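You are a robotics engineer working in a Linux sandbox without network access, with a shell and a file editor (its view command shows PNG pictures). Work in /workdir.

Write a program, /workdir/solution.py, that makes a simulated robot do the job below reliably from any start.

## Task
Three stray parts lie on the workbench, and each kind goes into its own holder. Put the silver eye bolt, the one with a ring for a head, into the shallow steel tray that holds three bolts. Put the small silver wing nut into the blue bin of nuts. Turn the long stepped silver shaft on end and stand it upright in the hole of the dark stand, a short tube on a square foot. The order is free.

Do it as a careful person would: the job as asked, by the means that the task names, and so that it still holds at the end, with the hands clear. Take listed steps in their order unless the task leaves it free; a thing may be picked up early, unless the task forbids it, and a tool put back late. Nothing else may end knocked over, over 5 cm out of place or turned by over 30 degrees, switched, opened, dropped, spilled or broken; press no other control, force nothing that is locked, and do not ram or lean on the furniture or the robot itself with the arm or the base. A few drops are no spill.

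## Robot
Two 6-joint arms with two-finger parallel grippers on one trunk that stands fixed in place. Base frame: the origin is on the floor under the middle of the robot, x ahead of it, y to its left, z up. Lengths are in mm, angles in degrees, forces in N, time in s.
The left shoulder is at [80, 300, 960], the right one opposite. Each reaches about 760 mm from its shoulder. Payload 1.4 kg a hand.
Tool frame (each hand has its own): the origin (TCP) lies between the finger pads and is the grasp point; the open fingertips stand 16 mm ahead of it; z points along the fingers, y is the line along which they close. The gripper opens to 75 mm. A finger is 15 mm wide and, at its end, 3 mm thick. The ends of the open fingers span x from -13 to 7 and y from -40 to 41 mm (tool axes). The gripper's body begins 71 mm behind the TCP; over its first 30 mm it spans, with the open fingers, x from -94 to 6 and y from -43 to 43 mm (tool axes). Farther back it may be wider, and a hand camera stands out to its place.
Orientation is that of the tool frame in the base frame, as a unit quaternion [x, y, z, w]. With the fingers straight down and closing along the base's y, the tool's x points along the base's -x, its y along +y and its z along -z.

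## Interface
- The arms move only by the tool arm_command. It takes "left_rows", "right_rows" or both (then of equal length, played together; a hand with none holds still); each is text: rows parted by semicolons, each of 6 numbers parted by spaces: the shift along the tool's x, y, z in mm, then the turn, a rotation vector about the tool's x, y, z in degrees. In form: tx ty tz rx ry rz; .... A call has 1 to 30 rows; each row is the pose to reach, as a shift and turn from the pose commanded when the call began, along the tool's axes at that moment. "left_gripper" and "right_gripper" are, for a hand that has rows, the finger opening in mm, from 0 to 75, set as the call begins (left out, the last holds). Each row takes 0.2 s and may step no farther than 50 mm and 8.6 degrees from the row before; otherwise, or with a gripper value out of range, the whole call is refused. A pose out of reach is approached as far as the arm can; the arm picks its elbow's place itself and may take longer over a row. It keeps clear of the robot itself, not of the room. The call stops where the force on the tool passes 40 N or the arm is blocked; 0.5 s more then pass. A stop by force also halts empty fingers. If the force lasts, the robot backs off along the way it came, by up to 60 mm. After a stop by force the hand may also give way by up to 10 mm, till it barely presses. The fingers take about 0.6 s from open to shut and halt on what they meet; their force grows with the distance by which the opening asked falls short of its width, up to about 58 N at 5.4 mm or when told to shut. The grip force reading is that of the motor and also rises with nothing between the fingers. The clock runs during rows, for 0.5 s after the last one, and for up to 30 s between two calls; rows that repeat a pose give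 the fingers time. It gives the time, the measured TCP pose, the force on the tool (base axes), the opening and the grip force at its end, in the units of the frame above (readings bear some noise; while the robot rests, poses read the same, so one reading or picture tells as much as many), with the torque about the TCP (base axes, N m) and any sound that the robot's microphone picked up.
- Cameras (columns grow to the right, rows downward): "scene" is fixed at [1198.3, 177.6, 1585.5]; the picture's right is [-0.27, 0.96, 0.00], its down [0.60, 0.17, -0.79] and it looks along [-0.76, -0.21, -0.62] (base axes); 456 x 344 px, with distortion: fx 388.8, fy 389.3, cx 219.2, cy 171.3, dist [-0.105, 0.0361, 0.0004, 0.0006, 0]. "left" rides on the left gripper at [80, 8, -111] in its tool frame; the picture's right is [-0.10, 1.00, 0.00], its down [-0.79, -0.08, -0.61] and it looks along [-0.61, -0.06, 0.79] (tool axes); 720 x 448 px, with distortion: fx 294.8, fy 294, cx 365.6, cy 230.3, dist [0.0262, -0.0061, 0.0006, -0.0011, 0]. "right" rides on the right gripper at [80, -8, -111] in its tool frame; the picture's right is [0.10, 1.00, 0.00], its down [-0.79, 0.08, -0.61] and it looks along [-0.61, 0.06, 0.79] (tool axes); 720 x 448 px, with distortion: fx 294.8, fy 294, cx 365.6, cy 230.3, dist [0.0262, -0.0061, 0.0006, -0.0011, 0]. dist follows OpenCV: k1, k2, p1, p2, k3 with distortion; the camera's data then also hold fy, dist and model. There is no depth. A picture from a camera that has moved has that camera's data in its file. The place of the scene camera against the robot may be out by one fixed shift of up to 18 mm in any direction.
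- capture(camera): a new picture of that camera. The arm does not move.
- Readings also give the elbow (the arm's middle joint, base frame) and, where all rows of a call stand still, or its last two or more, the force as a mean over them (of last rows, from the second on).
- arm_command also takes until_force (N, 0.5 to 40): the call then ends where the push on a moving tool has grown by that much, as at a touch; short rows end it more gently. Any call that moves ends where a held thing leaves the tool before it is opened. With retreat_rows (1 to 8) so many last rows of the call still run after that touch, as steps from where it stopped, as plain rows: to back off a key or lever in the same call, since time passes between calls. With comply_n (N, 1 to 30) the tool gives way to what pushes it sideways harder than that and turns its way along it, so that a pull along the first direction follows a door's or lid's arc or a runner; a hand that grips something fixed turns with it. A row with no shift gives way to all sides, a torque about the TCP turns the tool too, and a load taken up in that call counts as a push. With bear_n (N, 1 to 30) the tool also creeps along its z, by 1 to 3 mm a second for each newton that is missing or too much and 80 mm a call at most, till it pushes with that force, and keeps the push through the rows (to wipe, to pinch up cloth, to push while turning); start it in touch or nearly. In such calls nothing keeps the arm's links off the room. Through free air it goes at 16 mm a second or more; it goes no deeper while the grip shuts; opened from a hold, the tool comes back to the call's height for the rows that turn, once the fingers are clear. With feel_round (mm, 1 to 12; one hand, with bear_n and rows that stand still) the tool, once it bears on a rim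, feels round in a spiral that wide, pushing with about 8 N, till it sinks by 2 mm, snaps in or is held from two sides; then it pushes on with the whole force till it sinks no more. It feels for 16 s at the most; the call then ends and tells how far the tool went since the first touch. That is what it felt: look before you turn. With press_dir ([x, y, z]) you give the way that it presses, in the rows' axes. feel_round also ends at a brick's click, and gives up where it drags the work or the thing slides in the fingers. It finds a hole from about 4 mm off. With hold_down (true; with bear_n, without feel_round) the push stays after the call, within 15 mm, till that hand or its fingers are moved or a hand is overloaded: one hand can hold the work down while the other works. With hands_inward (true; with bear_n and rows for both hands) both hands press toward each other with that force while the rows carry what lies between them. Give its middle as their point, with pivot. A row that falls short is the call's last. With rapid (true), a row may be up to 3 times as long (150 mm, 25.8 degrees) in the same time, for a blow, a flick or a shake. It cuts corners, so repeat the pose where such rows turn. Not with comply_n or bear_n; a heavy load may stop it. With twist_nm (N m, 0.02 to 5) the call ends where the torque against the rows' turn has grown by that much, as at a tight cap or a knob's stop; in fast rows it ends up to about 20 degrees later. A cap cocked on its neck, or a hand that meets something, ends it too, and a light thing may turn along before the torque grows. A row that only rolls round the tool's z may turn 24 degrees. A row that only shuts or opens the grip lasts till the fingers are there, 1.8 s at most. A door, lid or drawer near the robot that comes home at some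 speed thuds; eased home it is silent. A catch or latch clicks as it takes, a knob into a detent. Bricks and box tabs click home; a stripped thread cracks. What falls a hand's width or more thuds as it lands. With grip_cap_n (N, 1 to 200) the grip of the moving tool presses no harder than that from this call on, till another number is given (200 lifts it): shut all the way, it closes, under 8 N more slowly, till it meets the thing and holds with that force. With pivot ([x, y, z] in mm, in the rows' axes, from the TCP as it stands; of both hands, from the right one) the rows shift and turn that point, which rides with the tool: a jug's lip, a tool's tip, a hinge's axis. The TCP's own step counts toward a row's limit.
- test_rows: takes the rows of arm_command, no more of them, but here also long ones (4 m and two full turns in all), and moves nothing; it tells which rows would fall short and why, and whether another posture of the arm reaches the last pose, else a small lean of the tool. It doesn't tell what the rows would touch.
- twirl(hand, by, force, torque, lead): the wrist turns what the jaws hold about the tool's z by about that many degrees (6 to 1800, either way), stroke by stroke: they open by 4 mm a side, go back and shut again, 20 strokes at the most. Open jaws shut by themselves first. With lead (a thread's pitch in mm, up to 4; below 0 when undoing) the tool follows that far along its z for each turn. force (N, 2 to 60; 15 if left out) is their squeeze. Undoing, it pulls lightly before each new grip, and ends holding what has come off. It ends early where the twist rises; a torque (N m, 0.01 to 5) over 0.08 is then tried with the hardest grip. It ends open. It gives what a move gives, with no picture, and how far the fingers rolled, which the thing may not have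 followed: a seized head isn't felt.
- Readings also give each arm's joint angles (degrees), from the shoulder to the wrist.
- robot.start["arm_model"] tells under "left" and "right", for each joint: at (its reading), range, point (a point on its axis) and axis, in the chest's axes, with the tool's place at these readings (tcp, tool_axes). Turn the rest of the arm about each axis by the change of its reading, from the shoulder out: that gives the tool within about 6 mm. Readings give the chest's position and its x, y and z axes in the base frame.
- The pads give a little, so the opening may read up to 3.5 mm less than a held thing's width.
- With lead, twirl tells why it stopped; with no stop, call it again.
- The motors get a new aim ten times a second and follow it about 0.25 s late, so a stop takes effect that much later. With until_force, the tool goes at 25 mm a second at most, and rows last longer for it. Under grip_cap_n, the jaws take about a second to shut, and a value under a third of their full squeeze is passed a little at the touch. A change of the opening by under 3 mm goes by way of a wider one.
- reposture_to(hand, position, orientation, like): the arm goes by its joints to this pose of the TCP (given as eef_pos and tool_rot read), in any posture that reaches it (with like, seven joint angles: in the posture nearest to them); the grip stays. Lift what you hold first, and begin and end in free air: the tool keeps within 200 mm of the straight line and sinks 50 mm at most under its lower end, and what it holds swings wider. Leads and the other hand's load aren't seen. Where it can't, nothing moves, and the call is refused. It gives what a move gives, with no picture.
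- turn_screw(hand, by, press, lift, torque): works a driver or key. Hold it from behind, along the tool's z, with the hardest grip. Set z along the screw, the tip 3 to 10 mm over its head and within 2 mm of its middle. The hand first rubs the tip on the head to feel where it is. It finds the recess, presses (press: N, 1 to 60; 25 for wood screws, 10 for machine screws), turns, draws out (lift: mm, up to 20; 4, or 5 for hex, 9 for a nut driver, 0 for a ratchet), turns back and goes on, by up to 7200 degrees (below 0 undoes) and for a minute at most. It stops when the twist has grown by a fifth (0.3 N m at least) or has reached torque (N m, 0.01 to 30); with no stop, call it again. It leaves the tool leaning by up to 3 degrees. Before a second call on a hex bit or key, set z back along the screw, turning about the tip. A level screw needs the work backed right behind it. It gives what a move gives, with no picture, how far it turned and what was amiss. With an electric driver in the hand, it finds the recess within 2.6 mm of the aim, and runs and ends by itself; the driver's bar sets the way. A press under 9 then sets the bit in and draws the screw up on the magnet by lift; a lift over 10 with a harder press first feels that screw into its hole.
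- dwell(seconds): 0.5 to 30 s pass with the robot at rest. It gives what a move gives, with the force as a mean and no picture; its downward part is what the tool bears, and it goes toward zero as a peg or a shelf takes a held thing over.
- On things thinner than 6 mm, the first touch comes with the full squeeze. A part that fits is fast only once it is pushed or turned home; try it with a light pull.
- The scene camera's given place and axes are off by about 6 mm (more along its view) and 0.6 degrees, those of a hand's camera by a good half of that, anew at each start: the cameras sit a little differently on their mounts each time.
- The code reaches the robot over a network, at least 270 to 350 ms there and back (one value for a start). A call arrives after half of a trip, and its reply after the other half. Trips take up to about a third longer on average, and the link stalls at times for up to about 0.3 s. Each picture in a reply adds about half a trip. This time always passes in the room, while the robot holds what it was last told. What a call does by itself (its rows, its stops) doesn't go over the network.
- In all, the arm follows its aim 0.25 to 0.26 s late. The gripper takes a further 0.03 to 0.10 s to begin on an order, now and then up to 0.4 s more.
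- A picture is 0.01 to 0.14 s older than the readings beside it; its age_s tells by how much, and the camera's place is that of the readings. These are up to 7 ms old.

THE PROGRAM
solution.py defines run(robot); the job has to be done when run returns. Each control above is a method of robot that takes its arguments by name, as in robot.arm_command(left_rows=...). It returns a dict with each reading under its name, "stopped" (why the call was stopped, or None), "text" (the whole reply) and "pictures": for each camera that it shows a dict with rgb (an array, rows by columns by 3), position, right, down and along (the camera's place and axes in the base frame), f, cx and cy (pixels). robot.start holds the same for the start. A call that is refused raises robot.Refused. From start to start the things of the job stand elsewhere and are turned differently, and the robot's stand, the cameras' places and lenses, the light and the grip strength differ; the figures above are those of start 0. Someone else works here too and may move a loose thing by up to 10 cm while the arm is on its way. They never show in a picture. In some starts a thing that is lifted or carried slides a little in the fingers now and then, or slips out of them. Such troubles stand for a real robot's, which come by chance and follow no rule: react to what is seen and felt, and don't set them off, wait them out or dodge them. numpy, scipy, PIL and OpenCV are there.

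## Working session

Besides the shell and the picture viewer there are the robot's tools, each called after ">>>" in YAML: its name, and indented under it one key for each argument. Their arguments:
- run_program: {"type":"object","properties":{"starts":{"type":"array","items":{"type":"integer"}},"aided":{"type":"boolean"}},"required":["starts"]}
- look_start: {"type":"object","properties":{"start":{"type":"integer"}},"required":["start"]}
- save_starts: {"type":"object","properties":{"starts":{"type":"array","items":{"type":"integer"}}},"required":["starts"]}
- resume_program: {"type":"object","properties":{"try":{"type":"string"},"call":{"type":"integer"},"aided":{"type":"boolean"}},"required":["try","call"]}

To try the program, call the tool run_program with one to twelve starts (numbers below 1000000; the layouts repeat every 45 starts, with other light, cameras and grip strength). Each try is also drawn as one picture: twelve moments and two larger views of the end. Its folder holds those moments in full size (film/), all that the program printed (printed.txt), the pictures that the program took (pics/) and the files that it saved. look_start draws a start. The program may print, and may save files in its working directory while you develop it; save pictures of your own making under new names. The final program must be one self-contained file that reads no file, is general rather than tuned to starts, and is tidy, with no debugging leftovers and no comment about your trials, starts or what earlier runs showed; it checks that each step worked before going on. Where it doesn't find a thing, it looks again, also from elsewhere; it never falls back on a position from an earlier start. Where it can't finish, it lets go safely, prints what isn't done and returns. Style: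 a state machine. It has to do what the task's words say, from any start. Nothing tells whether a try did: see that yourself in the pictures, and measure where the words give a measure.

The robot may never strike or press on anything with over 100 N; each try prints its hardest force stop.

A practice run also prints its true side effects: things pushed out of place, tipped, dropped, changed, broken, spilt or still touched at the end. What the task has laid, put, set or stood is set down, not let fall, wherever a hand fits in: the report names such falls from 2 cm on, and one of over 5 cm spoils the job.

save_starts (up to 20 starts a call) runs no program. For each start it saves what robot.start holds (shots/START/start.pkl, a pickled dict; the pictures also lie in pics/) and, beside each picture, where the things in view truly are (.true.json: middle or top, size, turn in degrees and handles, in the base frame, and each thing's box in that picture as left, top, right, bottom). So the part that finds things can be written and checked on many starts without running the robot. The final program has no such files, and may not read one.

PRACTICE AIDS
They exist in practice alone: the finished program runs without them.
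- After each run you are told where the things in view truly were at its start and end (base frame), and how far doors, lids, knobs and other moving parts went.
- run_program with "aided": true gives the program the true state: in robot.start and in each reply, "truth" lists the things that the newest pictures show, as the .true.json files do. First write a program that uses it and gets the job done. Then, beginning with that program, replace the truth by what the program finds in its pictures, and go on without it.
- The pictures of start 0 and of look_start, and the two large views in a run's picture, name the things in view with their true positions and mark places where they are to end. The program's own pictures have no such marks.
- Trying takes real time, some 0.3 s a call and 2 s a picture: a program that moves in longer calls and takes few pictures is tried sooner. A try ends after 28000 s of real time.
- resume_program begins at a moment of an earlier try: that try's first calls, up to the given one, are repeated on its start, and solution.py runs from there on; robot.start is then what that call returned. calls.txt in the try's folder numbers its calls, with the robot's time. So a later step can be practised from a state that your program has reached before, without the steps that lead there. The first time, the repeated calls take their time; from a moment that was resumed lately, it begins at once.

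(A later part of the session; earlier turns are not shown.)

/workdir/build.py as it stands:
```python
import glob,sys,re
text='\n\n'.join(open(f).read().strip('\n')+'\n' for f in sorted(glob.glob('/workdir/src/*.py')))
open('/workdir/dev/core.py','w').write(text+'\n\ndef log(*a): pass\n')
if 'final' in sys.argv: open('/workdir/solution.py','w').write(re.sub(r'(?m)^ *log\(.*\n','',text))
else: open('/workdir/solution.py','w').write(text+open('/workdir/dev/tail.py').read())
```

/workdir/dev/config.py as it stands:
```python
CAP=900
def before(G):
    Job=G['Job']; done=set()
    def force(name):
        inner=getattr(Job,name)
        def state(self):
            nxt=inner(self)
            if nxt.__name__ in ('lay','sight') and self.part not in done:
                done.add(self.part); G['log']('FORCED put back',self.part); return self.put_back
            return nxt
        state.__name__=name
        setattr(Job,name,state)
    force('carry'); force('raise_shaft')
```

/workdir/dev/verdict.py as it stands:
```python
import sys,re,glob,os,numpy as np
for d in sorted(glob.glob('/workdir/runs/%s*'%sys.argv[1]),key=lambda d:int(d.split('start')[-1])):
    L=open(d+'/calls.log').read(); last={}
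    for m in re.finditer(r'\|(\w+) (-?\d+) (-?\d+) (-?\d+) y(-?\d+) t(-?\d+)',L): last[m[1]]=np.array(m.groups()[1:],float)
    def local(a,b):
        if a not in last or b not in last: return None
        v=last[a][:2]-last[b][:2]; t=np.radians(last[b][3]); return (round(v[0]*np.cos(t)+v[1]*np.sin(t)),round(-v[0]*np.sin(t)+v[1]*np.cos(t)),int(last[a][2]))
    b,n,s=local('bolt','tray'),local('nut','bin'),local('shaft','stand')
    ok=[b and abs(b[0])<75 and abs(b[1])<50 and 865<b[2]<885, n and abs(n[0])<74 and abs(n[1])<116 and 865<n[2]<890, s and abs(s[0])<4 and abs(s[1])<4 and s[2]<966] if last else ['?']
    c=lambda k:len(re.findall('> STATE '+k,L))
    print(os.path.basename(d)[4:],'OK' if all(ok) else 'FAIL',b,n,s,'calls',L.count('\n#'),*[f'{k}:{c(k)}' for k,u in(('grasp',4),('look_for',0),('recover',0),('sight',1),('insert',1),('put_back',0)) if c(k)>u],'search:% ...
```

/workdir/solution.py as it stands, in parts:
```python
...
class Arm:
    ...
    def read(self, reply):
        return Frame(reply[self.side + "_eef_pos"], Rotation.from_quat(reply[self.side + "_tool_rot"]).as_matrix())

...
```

>>> run_program:
  starts: [151,131,135,127,149,155]
  aided: true

```text
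start 151: the program ran to its end; ended at 849 s after 424 calls; force stops 0; side effects: none; picture: runs/044_start151/film.png
truly, at the start (base frame, mm): eye bolt middle [589.0, -45.0, 864.0], turned -105.0 degrees; bolt tray middle [670.0, 200.0, 874.0], turned 0.0 degrees; wing nut middle [647.0, 19.0, 870.0], turned -5.0 degrees; parts bin middle [647.0, -255.0, 922.0], turned 75.0 degrees; layshaft middle [579.0, 180.0, 876.0], turned -94.0 degrees; shaft stand middle [750.0, 75.0, 884.0], turned -69.0 degrees; nut middle [596.0, -286.0, 868.0], turned -78.0 degrees; nut middle [625.0, -293.0, 868.0], turned -147.0 degrees; nut middle [645.0, -249.0, 868.0], turned -124.0 degrees; nut middle [648.0, -215.0, 868.0], turned -101.0 degrees; nut middle [669.0, -304.0, 868.0], turned 144.0 degrees; flange bolt middle [661.0, 200.0, 872.0], turned 0.0 degrees; nut middle [671.0, -257.0, 868.0], turned 167.0 degrees; flange bolt middle [671.0, 227.0, 872.0], turned 0.0 degrees; flange bolt middle [651.0, 173.0, 872.0], turned 0.0 degrees; nut middle [689.0, -228.0, 868.0], turned -170.0 degrees
truly, at the end (base frame, mm): eye bolt middle [714.0, 198.0, 868.0], turned 64.0 degrees; bolt tray middle [671.0, 200.0, 874.0], turned 0.0 degrees; wing nut middle [626.0, -281.0, 881.0], turned 48.0 degrees; parts bin middle [647.0, -255.0, 922.0], turned 75.0 degrees; layshaft middle [751.0, 76.0, 963.0], turned -17.0 degrees; shaft stand middle [750.0, 75.0, 884.0], turned -69.0 degrees; nut middle [593.0, -287.0, 868.0], turned -80.0 degrees; nut middle [629.0, -295.0, 868.0], turned -149.0 degrees; nut middle [645.0, -249.0, 868.0], turned -124.0 degrees; nut middle [669.0, -304.0, 868.0], turned 144.0 degrees; nut middle [648.0, -215.0, 868.0],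 turned -101.0 degrees; flange bolt middle [671.0, 227.0, 872.0], turned 0.0 degrees; flange bolt middle [661.0, 200.0, 872.0], turned 0.0 degrees; flange bolt middle [651.0, 178.0, 871.0], turned -4.0 degrees; nut middle [671.0, -257.0, 868.0], turned 167.0 degrees; nut middle [689.0, -228.0, 868.0], turned -170.0 degrees
truly, parts that move: ball bearing inner race turns from 0 (shut) to 360 (open) degrees: -0 at the start, -0 to -0 on the way, -0 at the end
All three parts are in their holders.

start 131: the program ran to its end; ended at 735 s after 327 calls; force stops 0; side effects: none; picture: runs/044_start131/film.png
truly, at the start (base frame, mm): eye bolt middle [520.0, 110.0, 864.0], turned 0.0 degrees; bolt tray middle [620.0, 250.0, 874.0], turned 0.0 degrees; wing nut middle [520.0, -61.0, 870.0], turned -96.0 degrees; parts bin middle [653.0, -197.0, 922.0], turned -169.0 degrees; layshaft middle [529.0, 230.0, 876.0], turned -94.0 degrees; shaft stand middle [760.0, 126.0, 884.0], turned 64.0 degrees; flange bolt middle [601.0, 223.0, 872.0], turned 0.0 degrees; flange bolt middle [611.0, 250.0, 872.0], turned 0.0 degrees; flange bolt middle [621.0, 277.0, 872.0], turned 0.0 degrees; nut middle [617.0, -214.0, 868.0], turned 15.0 degrees; nut middle [610.0, -171.0, 868.0], turned -54.0 degrees; nut middle [606.0, -146.0, 868.0], turned -123.0 degrees; nut middle [649.0, -202.0, 868.0], turned -8.0 degrees; nut middle [643.0, -175.0, 868.0], turned -77.0 degrees; nut middle [635.0, -128.0, 868.0], turned -146.0 degrees; synchro ring middle [785.0, 330.0, 864.0], turned -90.0 degrees
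truly, at the end (base frame, mm): eye bolt middle [662.0, 248.0, 868.0], turned 63.0 degrees; bolt tray middle [621.0, 250.0, 874.0], turned 0.0 degrees; parts bin middle [653.0, -197.0, 922.0], turned -169.0 degrees; layshaft middle [760.0, 127.0, 963.0], turned -13.0 degrees; shaft stand middle [759.0, 126.0, 884.0], turned 64.0 degrees; flange bolt middle [611.0, 256.0, 871.0], turned -4.0 degrees; flange bolt middle [602.0, 229.0, 871.0], turned -4.0 degrees; flange bolt middle [622.0, 277.0, 872.0], turned 0.0 degrees; nut middle [617.0, -214.0, 868.0], turned 15.0 degrees; nut middle [610.0, -171.0, 868.0], turned -54.0 degrees; nut middle [606.0, -146.0, 868.0], turned -123.0 degrees; nut middle [649.0, -202.0, 868.0], turned -8.0 degrees; nut middle [643.0, -175.0, 868.0], turned -77.0 degrees; nut middle [635.0, -128.0, 868.0], turned -146.0 degrees
truly, parts that move: right workbench drawer slides from 0 (shut) to 565 (open) mm: 0 at the start, 0 to 0 on the way, 0 at the end; ball bearing inner race turns from 0 (shut) to 360 (open) degrees: -0 at the start, -0 to -0 on the way, -0 at the end
All three parts are in their holders.

start 135: the program ran to its end; ended at 796 s after 338 calls; force stops 0; side effects: none; picture: runs/044_start135/film.png
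truly, at the start (base frame, mm): eye bolt middle [588.0, 118.0, 864.0], turned -73.0 degrees; bolt tray middle [620.0, 250.0, 874.0], turned 0.0 degrees; wing nut middle [577.0, -14.0, 870.0], turned 73.0 degrees; parts bin middle [623.0, -147.0, 922.0], turned -101.0 degrees; layshaft middle [529.0, 230.0, 876.0], turned -94.0 degrees; shaft stand middle [726.0, 101.0, 884.0], turned -78.0 degrees; nut middle [558.0, -172.0, 868.0], turned -55.0 degrees; flange bolt middle [601.0, 223.0, 872.0], turned 0.0 degrees; flange bolt middle [611.0, 250.0, 872.0], turned 0.0 degrees; nut middle [583.0, -177.0, 868.0], turned 14.0 degrees; flange bolt middle [621.0, 277.0, 872.0], turned 0.0 degrees; nut middle [552.0, -138.0, 868.0], turned -78.0 degrees; nut middle [599.0, -147.0, 868.0], turned -9.0 degrees; nut middle [625.0, -187.0, 868.0], turned 83.0 degrees; nut middle [626.0, -153.0, 868.0], turned 60.0 degrees; synchro ring middle [785.0, 330.0, 864.0], turned -90.0 degrees
truly, at the end (base frame, mm): eye bolt middle [665.0, 249.0, 868.0], turned 62.0 degrees; bolt tray middle [620.0, 250.0, 874.0], turned 0.0 degrees; parts bin middle [623.0, -148.0, 922.0], turned -100.0 degrees; layshaft middle [724.0, 102.0, 963.0], turned -17.0 degrees; shaft stand middle [723.0, 102.0, 884.0], turned -78.0 degrees; flange bolt middle [611.0, 255.0, 871.0], turned -4.0 degrees; flange bolt middle [601.0, 228.0, 871.0], turned -4.0 degrees; flange bolt middle [621.0, 283.0, 871.0], turned -5.0 degrees; nut middle [558.0, -172.0, 868.0], turned -54.0 degrees; nut middle [583.0, -178.0, 868.0], turned 15.0 degrees; nut middle [552.0, -139.0, 868.0], turned -77.0 degrees; nut middle [625.0, -187.0, 868.0], turned 84.0 degrees; nut middle [599.0, -148.0, 868.0], turned -8.0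 degrees; nut middle [572.0, -97.0, 868.0], turned -100.0 degrees; nut middle [626.0, -153.0, 868.0], turned 61.0 degrees; nut middle [597.0, -100.0, 868.0], turned -31.0 degrees
truly, parts that move: right workbench drawer slides from 0 (shut) to 565 (open) mm: 0 at the start, 0 to 0 on the way, 0 at the end; dowel pin slides from 0 (shut) to 10 (open) mm: 0 at the start, 0 to 0 on the way, 0 at the end; ball bearing inner race turns from 0 (shut) to 360 (open) degrees: -0 at the start, -0 to -0 on the way, -0 at the end
All three parts are in their holders.

start 127: the program ran to its end; ended at 787 s after 391 calls; force stops 0; side effects: none; picture: runs/044_start127/film.png
truly, at the start (base frame, mm): eye bolt middle [524.0, -71.0, 864.0], turned -156.0 degrees; bolt tray middle [620.0, 200.0, 874.0], turned 0.0 degrees; wing nut middle [574.0, 66.0, 870.0], turned 68.0 degrees; parts bin middle [673.0, -148.0, 922.0], turned -1.0 degrees; layshaft middle [529.0, 180.0, 876.0], turned -94.0 degrees; shaft stand middle [742.0, 36.0, 884.0], turned 159.0 degrees; flange bolt middle [621.0, 227.0, 872.0], turned 0.0 degrees; flange bolt middle [611.0, 200.0, 872.0], turned 0.0 degrees; flange bolt middle [601.0, 173.0, 872.0], turned 0.0 degrees; nut middle [632.0, -206.0, 868.0], turned -1.0 degrees; nut middle [677.0, -219.0, 868.0], turned 22.0 degrees; synchro ring middle [785.0, 280.0, 864.0], turned -90.0 degrees; right workbench drawer middle [737.0, -149.0, 735.0], slid to 0.0 (shut 0.0, open 565.0); idler gear middle [790.0, 180.0, 874.0], turned -90.0 degrees; round pump cover middle [798.0, 390.0, 867.0], turned -90.0 degrees; thrust washer middle [778.0, 503.0, 862.0], turned -90.0 degrees
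truly, at the end (base frame, mm): eye bolt middle [662.0, 198.0, 868.0], turned -119.0 degrees; bolt tray middle [620.0, 200.0, 874.0], turned 0.0 degrees; parts bin middle [673.0, -148.0, 922.0], turned -1.0 degrees; layshaft middle [742.0, 35.0, 963.0], turned -21.0 degrees; shaft stand middle [741.0, 36.0, 884.0], turned 159.0 degrees; flange bolt middle [621.0, 227.0, 872.0], turned 0.0 degrees; flange bolt middle [611.0, 200.0, 872.0], turned 0.0 degrees; flange bolt middle [601.0, 173.0, 872.0], turned 0.0 degrees; nut middle [632.0, -206.0, 868.0], turned -1.0 degrees; nut middle [677.0, -219.0, 868.0], turned 22.0 degrees
truly, parts that move: right workbench drawer slides from 0 (shut) to 565 (open) mm: 0 at the start, 0 to 0 on the way, 0 at the end; dowel pin slides from 0 (shut) to 10 (open) mm: 0 at the start, 0 to 0 on the way, 0 at the end; ball bearing inner race turns from 0 (shut) to 360 (open) degrees: -0 at the start, -0 to -0 on the way, -0 at the end
All three parts are in their holders.

start 149: the program ran to its end; ended at 755 s after 366 calls; force stops 0; side effects: none; picture: runs/044_start149/film.png
truly, at the start (base frame, mm): eye bolt middle [558.0, 41.0, 864.0], turned 169.0 degrees; bolt tray middle [620.0, 200.0, 874.0], turned 0.0 degrees; wing nut middle [590.0, -19.0, 870.0], turned -98.0 degrees; parts bin middle [649.0, -219.0, 922.0], turned -37.0 degrees; layshaft middle [529.0, 180.0, 876.0], turned -94.0 degrees; shaft stand middle [769.0, 29.0, 884.0], turned -58.0 degrees; flange bolt middle [621.0, 227.0, 872.0], turned 0.0 degrees; flange bolt middle [611.0, 200.0, 872.0], turned 0.0 degrees; flange bolt middle [601.0, 173.0, 872.0], turned 0.0 degrees; synchro ring middle [785.0, 280.0, 864.0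], turned -90.0 degrees; right workbench drawer middle [737.0, -149.0, 735.0], slid to 0.0 (shut 0.0, open 565.0); idler gear middle [790.0, 180.0, 874.0], turned -90.0 degrees; round pump cover middle [798.0, 390.0, 867.0], turned -90.0 degrees; thrust washer middle [778.0, 503.0, 862.0], turned -90.0 degrees
truly, at the end (base frame, mm): eye bolt middle [656.0, 196.0, 868.0], turned -118.0 degrees; bolt tray middle [620.0, 200.0, 874.0], turned 0.0 degrees; parts bin middle [649.0, -219.0, 922.0], turned -37.0 degrees; layshaft middle [769.0, 29.0, 963.0], turned -22.0 degrees; shaft stand middle [768.0, 29.0, 884.0], turned -58.0 degrees; flange bolt middle [621.0, 227.0, 872.0], turned 0.0 degrees; flange bolt middle [611.0, 200.0, 872.0], turned 0.0 degrees; flange bolt middle [601.0, 173.0, 872.0], turned 0.0 degrees; nut middle [642.0, -288.0, 868.0], turned 9.0 degrees; nut middle [658.0, -268.0, 868.0], turned 78.0 degrees
truly, parts that move: right workbench drawer slides from 0 (shut) to 565 (open) mm: 0 at the start, 0 to 0 on the way, 0 at the end; dowel pin slides from 0 (shut) to 10 (open) mm: 0 at the start, 0 to 0 on the way, 0 at the end; ball bearing inner race turns from 0 (shut) to 360 (open) degrees: -0 at the start, -0 to -0 on the way, -0 at the end
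All three parts are in their holders.

start 155: the program ran to its end; ended at 756 s after 348 calls; force stops 0; side effects: none; picture: runs/044_start155/film.png
truly, at the start (base frame, mm): eye bolt middle [520.0, 110.0, 864.0], turned 0.0 degrees; bolt tray middle [620.0, 250.0, 874.0], turned 0.0 degrees; wing nut middle [524.0, 10.0, 870.0], turned 179.0 degrees; parts bin middle [603.0, -206.0, 922.0], turned 137.0 degrees; layshaft middle [529.0, 230.0, 876.0], turned -94.0 degrees; shaft stand middle [655.0, 87.0, 884.0], turned -93.0 degrees; flange bolt middle [601.0, 223.0, 872.0], turned 0.0 degrees; flange bolt middle [611.0, 250.0, 872.0], turned 0.0 degrees; flange bolt middle [621.0, 277.0, 872.0], turned 0.0 degrees; synchro ring middle [785.0, 330.0, 864.0], turned -90.0 degrees; idler gear middle [790.0, 230.0, 874.0], turned -90.0 degrees; round pump cover middle [798.0, 440.0, 867.0], turned -90.0 degrees
truly, at the end (base frame, mm): eye bolt middle [664.0, 250.0, 868.0], turned 64.0 degrees; bolt tray middle [621.0, 250.0, 874.0], turned 0.0 degrees; parts bin middle [602.0, -205.0, 922.0], turned 136.0 degrees; layshaft middle [654.0, 87.0, 963.0], turned -20.0 degrees; shaft stand middle [653.0, 87.0, 884.0], turned -92.0 degrees; flange bolt middle [611.0, 255.0, 871.0], turned -4.0 degrees; flange bolt middle [601.0, 229.0, 871.0], turned -4.0 degrees; flange bolt middle [621.0, 277.0, 872.0], turned 0.0 degrees; nut middle [656.0, -209.0, 868.0], turned -155.0 degrees; nut middle [648.0, -151.0, 868.0], turned 159.0 degrees; nut middle [672.0, -190.0, 868.0], turned 136.0 degrees
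truly, parts that move: ball bearing inner race turns from 0 (shut) to 360 (open) degrees: -0 at the start, -0 to -0 on the way, -0 at the end; right workbench drawer slides from 0 (shut) to 565 (open) mm: 0 at the start, 0 to 0 on the way, 0 at the end; dowel pin slides from 0 (shut) to 10 (open) mm: 0 at the start, 0 to 0 on the way, 0 at the end; vice jaw slides from 0 (shut) to 80 (open) mm: -0 at the start, -0 to -0 on the way, -0 at the end
All three parts are in their holders.
```

```bash
cd /workdir && for s in 151 131 135 127 149 155; do echo == $s; dev/lg 044_start$s 2>/dev/null | grep -E "FORCED|put back|lies|TROUBLE|broke" | cut -c1-200; done; python dev/verdict.py 044 2>&1 | tail -12
```

```text
== 151
> FORCED put back eye bolt
> put back [-0.2 0.3 0. -0. 0. 0.1]
> lies <580.2 -37.2 864 y-71 m0.42 v3>
> lies in [708.9 191.9 872.9] <711.7 194.4 866 y70 m0.27 v1> <693.5 202.6 866 y-178 m0.23 v1> <686.1 165.9 866 y-175 m0.21 v1>
> FORCED put back wing nut
> put back [-1.8 -1. 0. 0. 0. 0.5]
> lies <646.6 19.8 867 y173 m0.27 v3>
> lies in [618. -288.6 879.6] <625.9 -291.0 874 y45 m0.17 v1> <634.7 -291.6 869 y96 m0.21 v1> <635.4 -294.5 871 y116 m0.21 v1>
> lies <564.0 102.4 876 y-90 m0.26 v3>
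> FORCED put back shaft
> put back [2.5 -0.6 0. -0. -0. 0.8]
> lies <569.8 101.8 876 y-89 m0.27 v3>
== 131
> FORCED put back eye bolt
> put back [-4.5 -20.5 0. -0. 0. -9.3]
> lies <513.3 111.1 864 y-43 m0.40 v3>
> lies in [658.3 241.8 872.2] <660.2 240.5 866 y63 m0.33 v1> <638.6 235.3 866 y148 m0.21 v1> <633.2 223.0 866 y-178 m0.24 v1>
> FORCED put back wing nut
> put back [-1.1 1. 0. -0. 0. -0.1]
> lies <518.7 -63.7 867 y55 m0.31 v3>
> lies in [665.6 -108.8 879.7] <666.5 -115.3 871 y-126 m0.17 v1> <672.7 -118.1 874 y-117 m0.23 v1> <679.1 -118.1 869 y22 m0.29 v1>
> lies <521.1 147.9 876 y-90 m0.33 v3>
> FORCED put back shaft
> put back [0. 0. 0. 0. 0. 0.]
> lies <521.4 149.6 876 y-89 m0.29 v3>
== 135
> FORCED put back eye bolt
> put back [0. 0. 0. 0. 0. 0.]
> lies <585.9 123.3 864 y-59 m0.41 v3>
> lies in [659.9 241.1 872.4] <661.4 241.9 866 y64 m0.30 v1> <662.1 242.5 866 y60 m0.29 v1> <632.9 266.0 866 y-108 m0.16 v1>
> FORCED put back wing nut
> put back [-0.1 0. 0. 0. 0. -0.4]
> lies <578.9 -22.9 867 y144 m0.31 v3>
> lies in [685.6 -146.4 880. ] <694.0 -146.9 871 y-4 m0.33 v1> <698.8 -142.4 869 y115 m0.24 v1> <723.4 -153.6 874 y-71 m0.13 v1>
> lies <517.9 150.1 876 y-91 m0.30 v3>
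> FORCED put back shaft
> put back [0. 0. 0. 0. 0. 0.]
> lies <518.9 146.2 876 y-90 m0.29 v3>
== 127
> put back [18.1 5. 0. -0. 0. -2.9]
> lies <549.9 -71.1 864 y-174 m0.39 v3>
> FORCED put back eye bolt
> put back [1.1 0.5 0. 0. -0. -0.5]
> lies <554.4 -75.9 864 y176 m0.36 v3>
> lies in [664.4 205.4 874.2] <665.2 204.1 866 y-119 m0.33 v1> <661.0 208.8 866 y-118 m0.24 v1> <639.8 198.3 866 y-179 m0.24 v1>
> FORCED put back wing nut
> put back [1.4 -2.4 0. -0. 0. -0.8]
> lies <578.8 62.3 867 y63 m0.28 v3>
> lies in [717.2 -105. 881.9] <717.9 -99.1 869 y143 m0.26 v1> <679.0 -152.3 869 y5 m0.30 v1> <627.5 -108.8 874 y-39 m0.22 v1>
> lies <519.3 97.4 876 y-89 m0.27 v3>
> FORCED put back shaft
> put back [0. 0. 0. 0. 0. 0.]
> lies <519.3 97.1 876 y-90 m0.30 v3>
== 149
> FORCED put back eye bolt
> put back [0. 0. 0. 0. 0. 0.]
> lies <565.6 37.1 864 y162 m0.37 v3>
> lies in [659.5 205.2 875.7] <659.9 203.0 866 y-117 m0.44 v1> <659.8 202.9 866 y-117 m0.44 v1> <653.6 228.3 866 y175 m0.31 v1>
> FORCED put back wing nut
> put back [-5.6 -2.2 0. -0. -0. -2.3]
> lies <585.4 -23.1 867 y58 m0.26 v3>
> lies in [706.9 -181.6 872.4] <707.8 -182.1 871 y48 m0.34 v1> <741.2 -161.0 871 y-37 m0.19 v1> <746.3 -168.3 874 y119 m0.15 v1>
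> lies <518.9 101.4 876 y-90 m0.31 v3>
> FORCED put back shaft
> put back [0. 0. 0. 0. 0. 0.]
> lies <523.7 89.0 876 y-90 m0.31 v3>
== 155
> FORCED put back eye bolt
> put back [-5.9 -20. 0. 0. -0. -9.3]
> lies <514.3 111.3 864 y-45 m0.33 v3>
> lies in [659.3 242.7 872.2] <661.0 244.1 866 y64 m0.33 v1> <661.2 244.3 866 y62 m0.29 v1> <643.2 253.1 866 y-174 m0.20 v1>
> FORCED put back wing nut
> put back [0. 0. 0. 0. 0. 0.]
> lies <525.3 7.6 867 y-175 m0.28 v3>
> lies in [548.7 -264.9 872.6] <545.1 -268.0 871 y173 m0.26 v1> <544.1 -261.2 869 y-172 m0.21 v1> <546.5 -271.8 874 y-61 m0.29 v1>
> lies <519.0 151.2 876 y-90 m0.32 v3>
> FORCED put back shaft
> put back [0. 0. 0. 0. 0. 0.]
> lies <518.4 150.6 876 y-91 m0.30 v3>
start127 OK (42, -2, 868) (39, 51, 870) (-1, 1, 963) calls 391 grasp:8 put_back:4 search:0 drops ['8', '10']  
start131 OK (41, -2, 868) (-41, -70, 869) (1, 0, 963) calls 327 grasp:7 put_back:3 search:0 drops ['6', '8']  
start135 OK (45, -1, 868) (-13, 71, 874) (0, 1, 963) calls 338 grasp:8 look_for:1 put_back:3 search:1 drops ['6', '9']  
start149 OK (36, -4, 868) (24, 67, 874) (1, 1, 963) calls 366 grasp:7 put_back:3 search:0 drops ['9', '1']  
start151 OK (43, -2, 868) (-31, 14, 881) (-1, 1, 963) calls 424 grasp:7 insert:2 put_back:3 search:0 drops ['6', '8']  
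start155 OK (43, 0, 868) (-3, 84, 874) (0, 1, 963) calls 348 grasp:7 insert:2 put_back:3 search:0 drops ['6', '1']  
```

```bash
cd /workdir && echo "CAP=900" > dev/config.py && python build.py final && grep -n "log(" solution.py; awk 'length>120' solution.py | wc -l; python -m pyflakes solution.py 2>&1 | head; python -c "import ast;ast.parse(open('solution.py').read())"; grep -nE "open\(|pickle|import " solution.py; grep -nE "#" solution.py | grep -v -- "-----" | head -20; wc -l solution.py; cp solution.py /tmp/solution_045.py; rm -rf dev/src_045; cp -r src dev/src_045
```

```text
516:        colour = np.log(blur(self.rgb.astype(np.float32), 1.0) + 8)
535:        grey = np.log(sum(colours) / 3 + 8)
739:    colour = np.log(blur(view.rgb.astype(np.float32), 0.7) + 8)
757:    colour = np.log(blur(view.rgb.astype(np.float32), 0.7) + 12)
0
python3.13: No module named pyflakes
8:import copy
9:from dataclasses import dataclass, replace
10:from functools import cached_property, lru_cache
11:from itertools import product
13:import cv2
14:import numpy as np
15:from scipy.optimize import least_squares
16:from scipy.spatial.transform import Rotation
2293 solution.py
```

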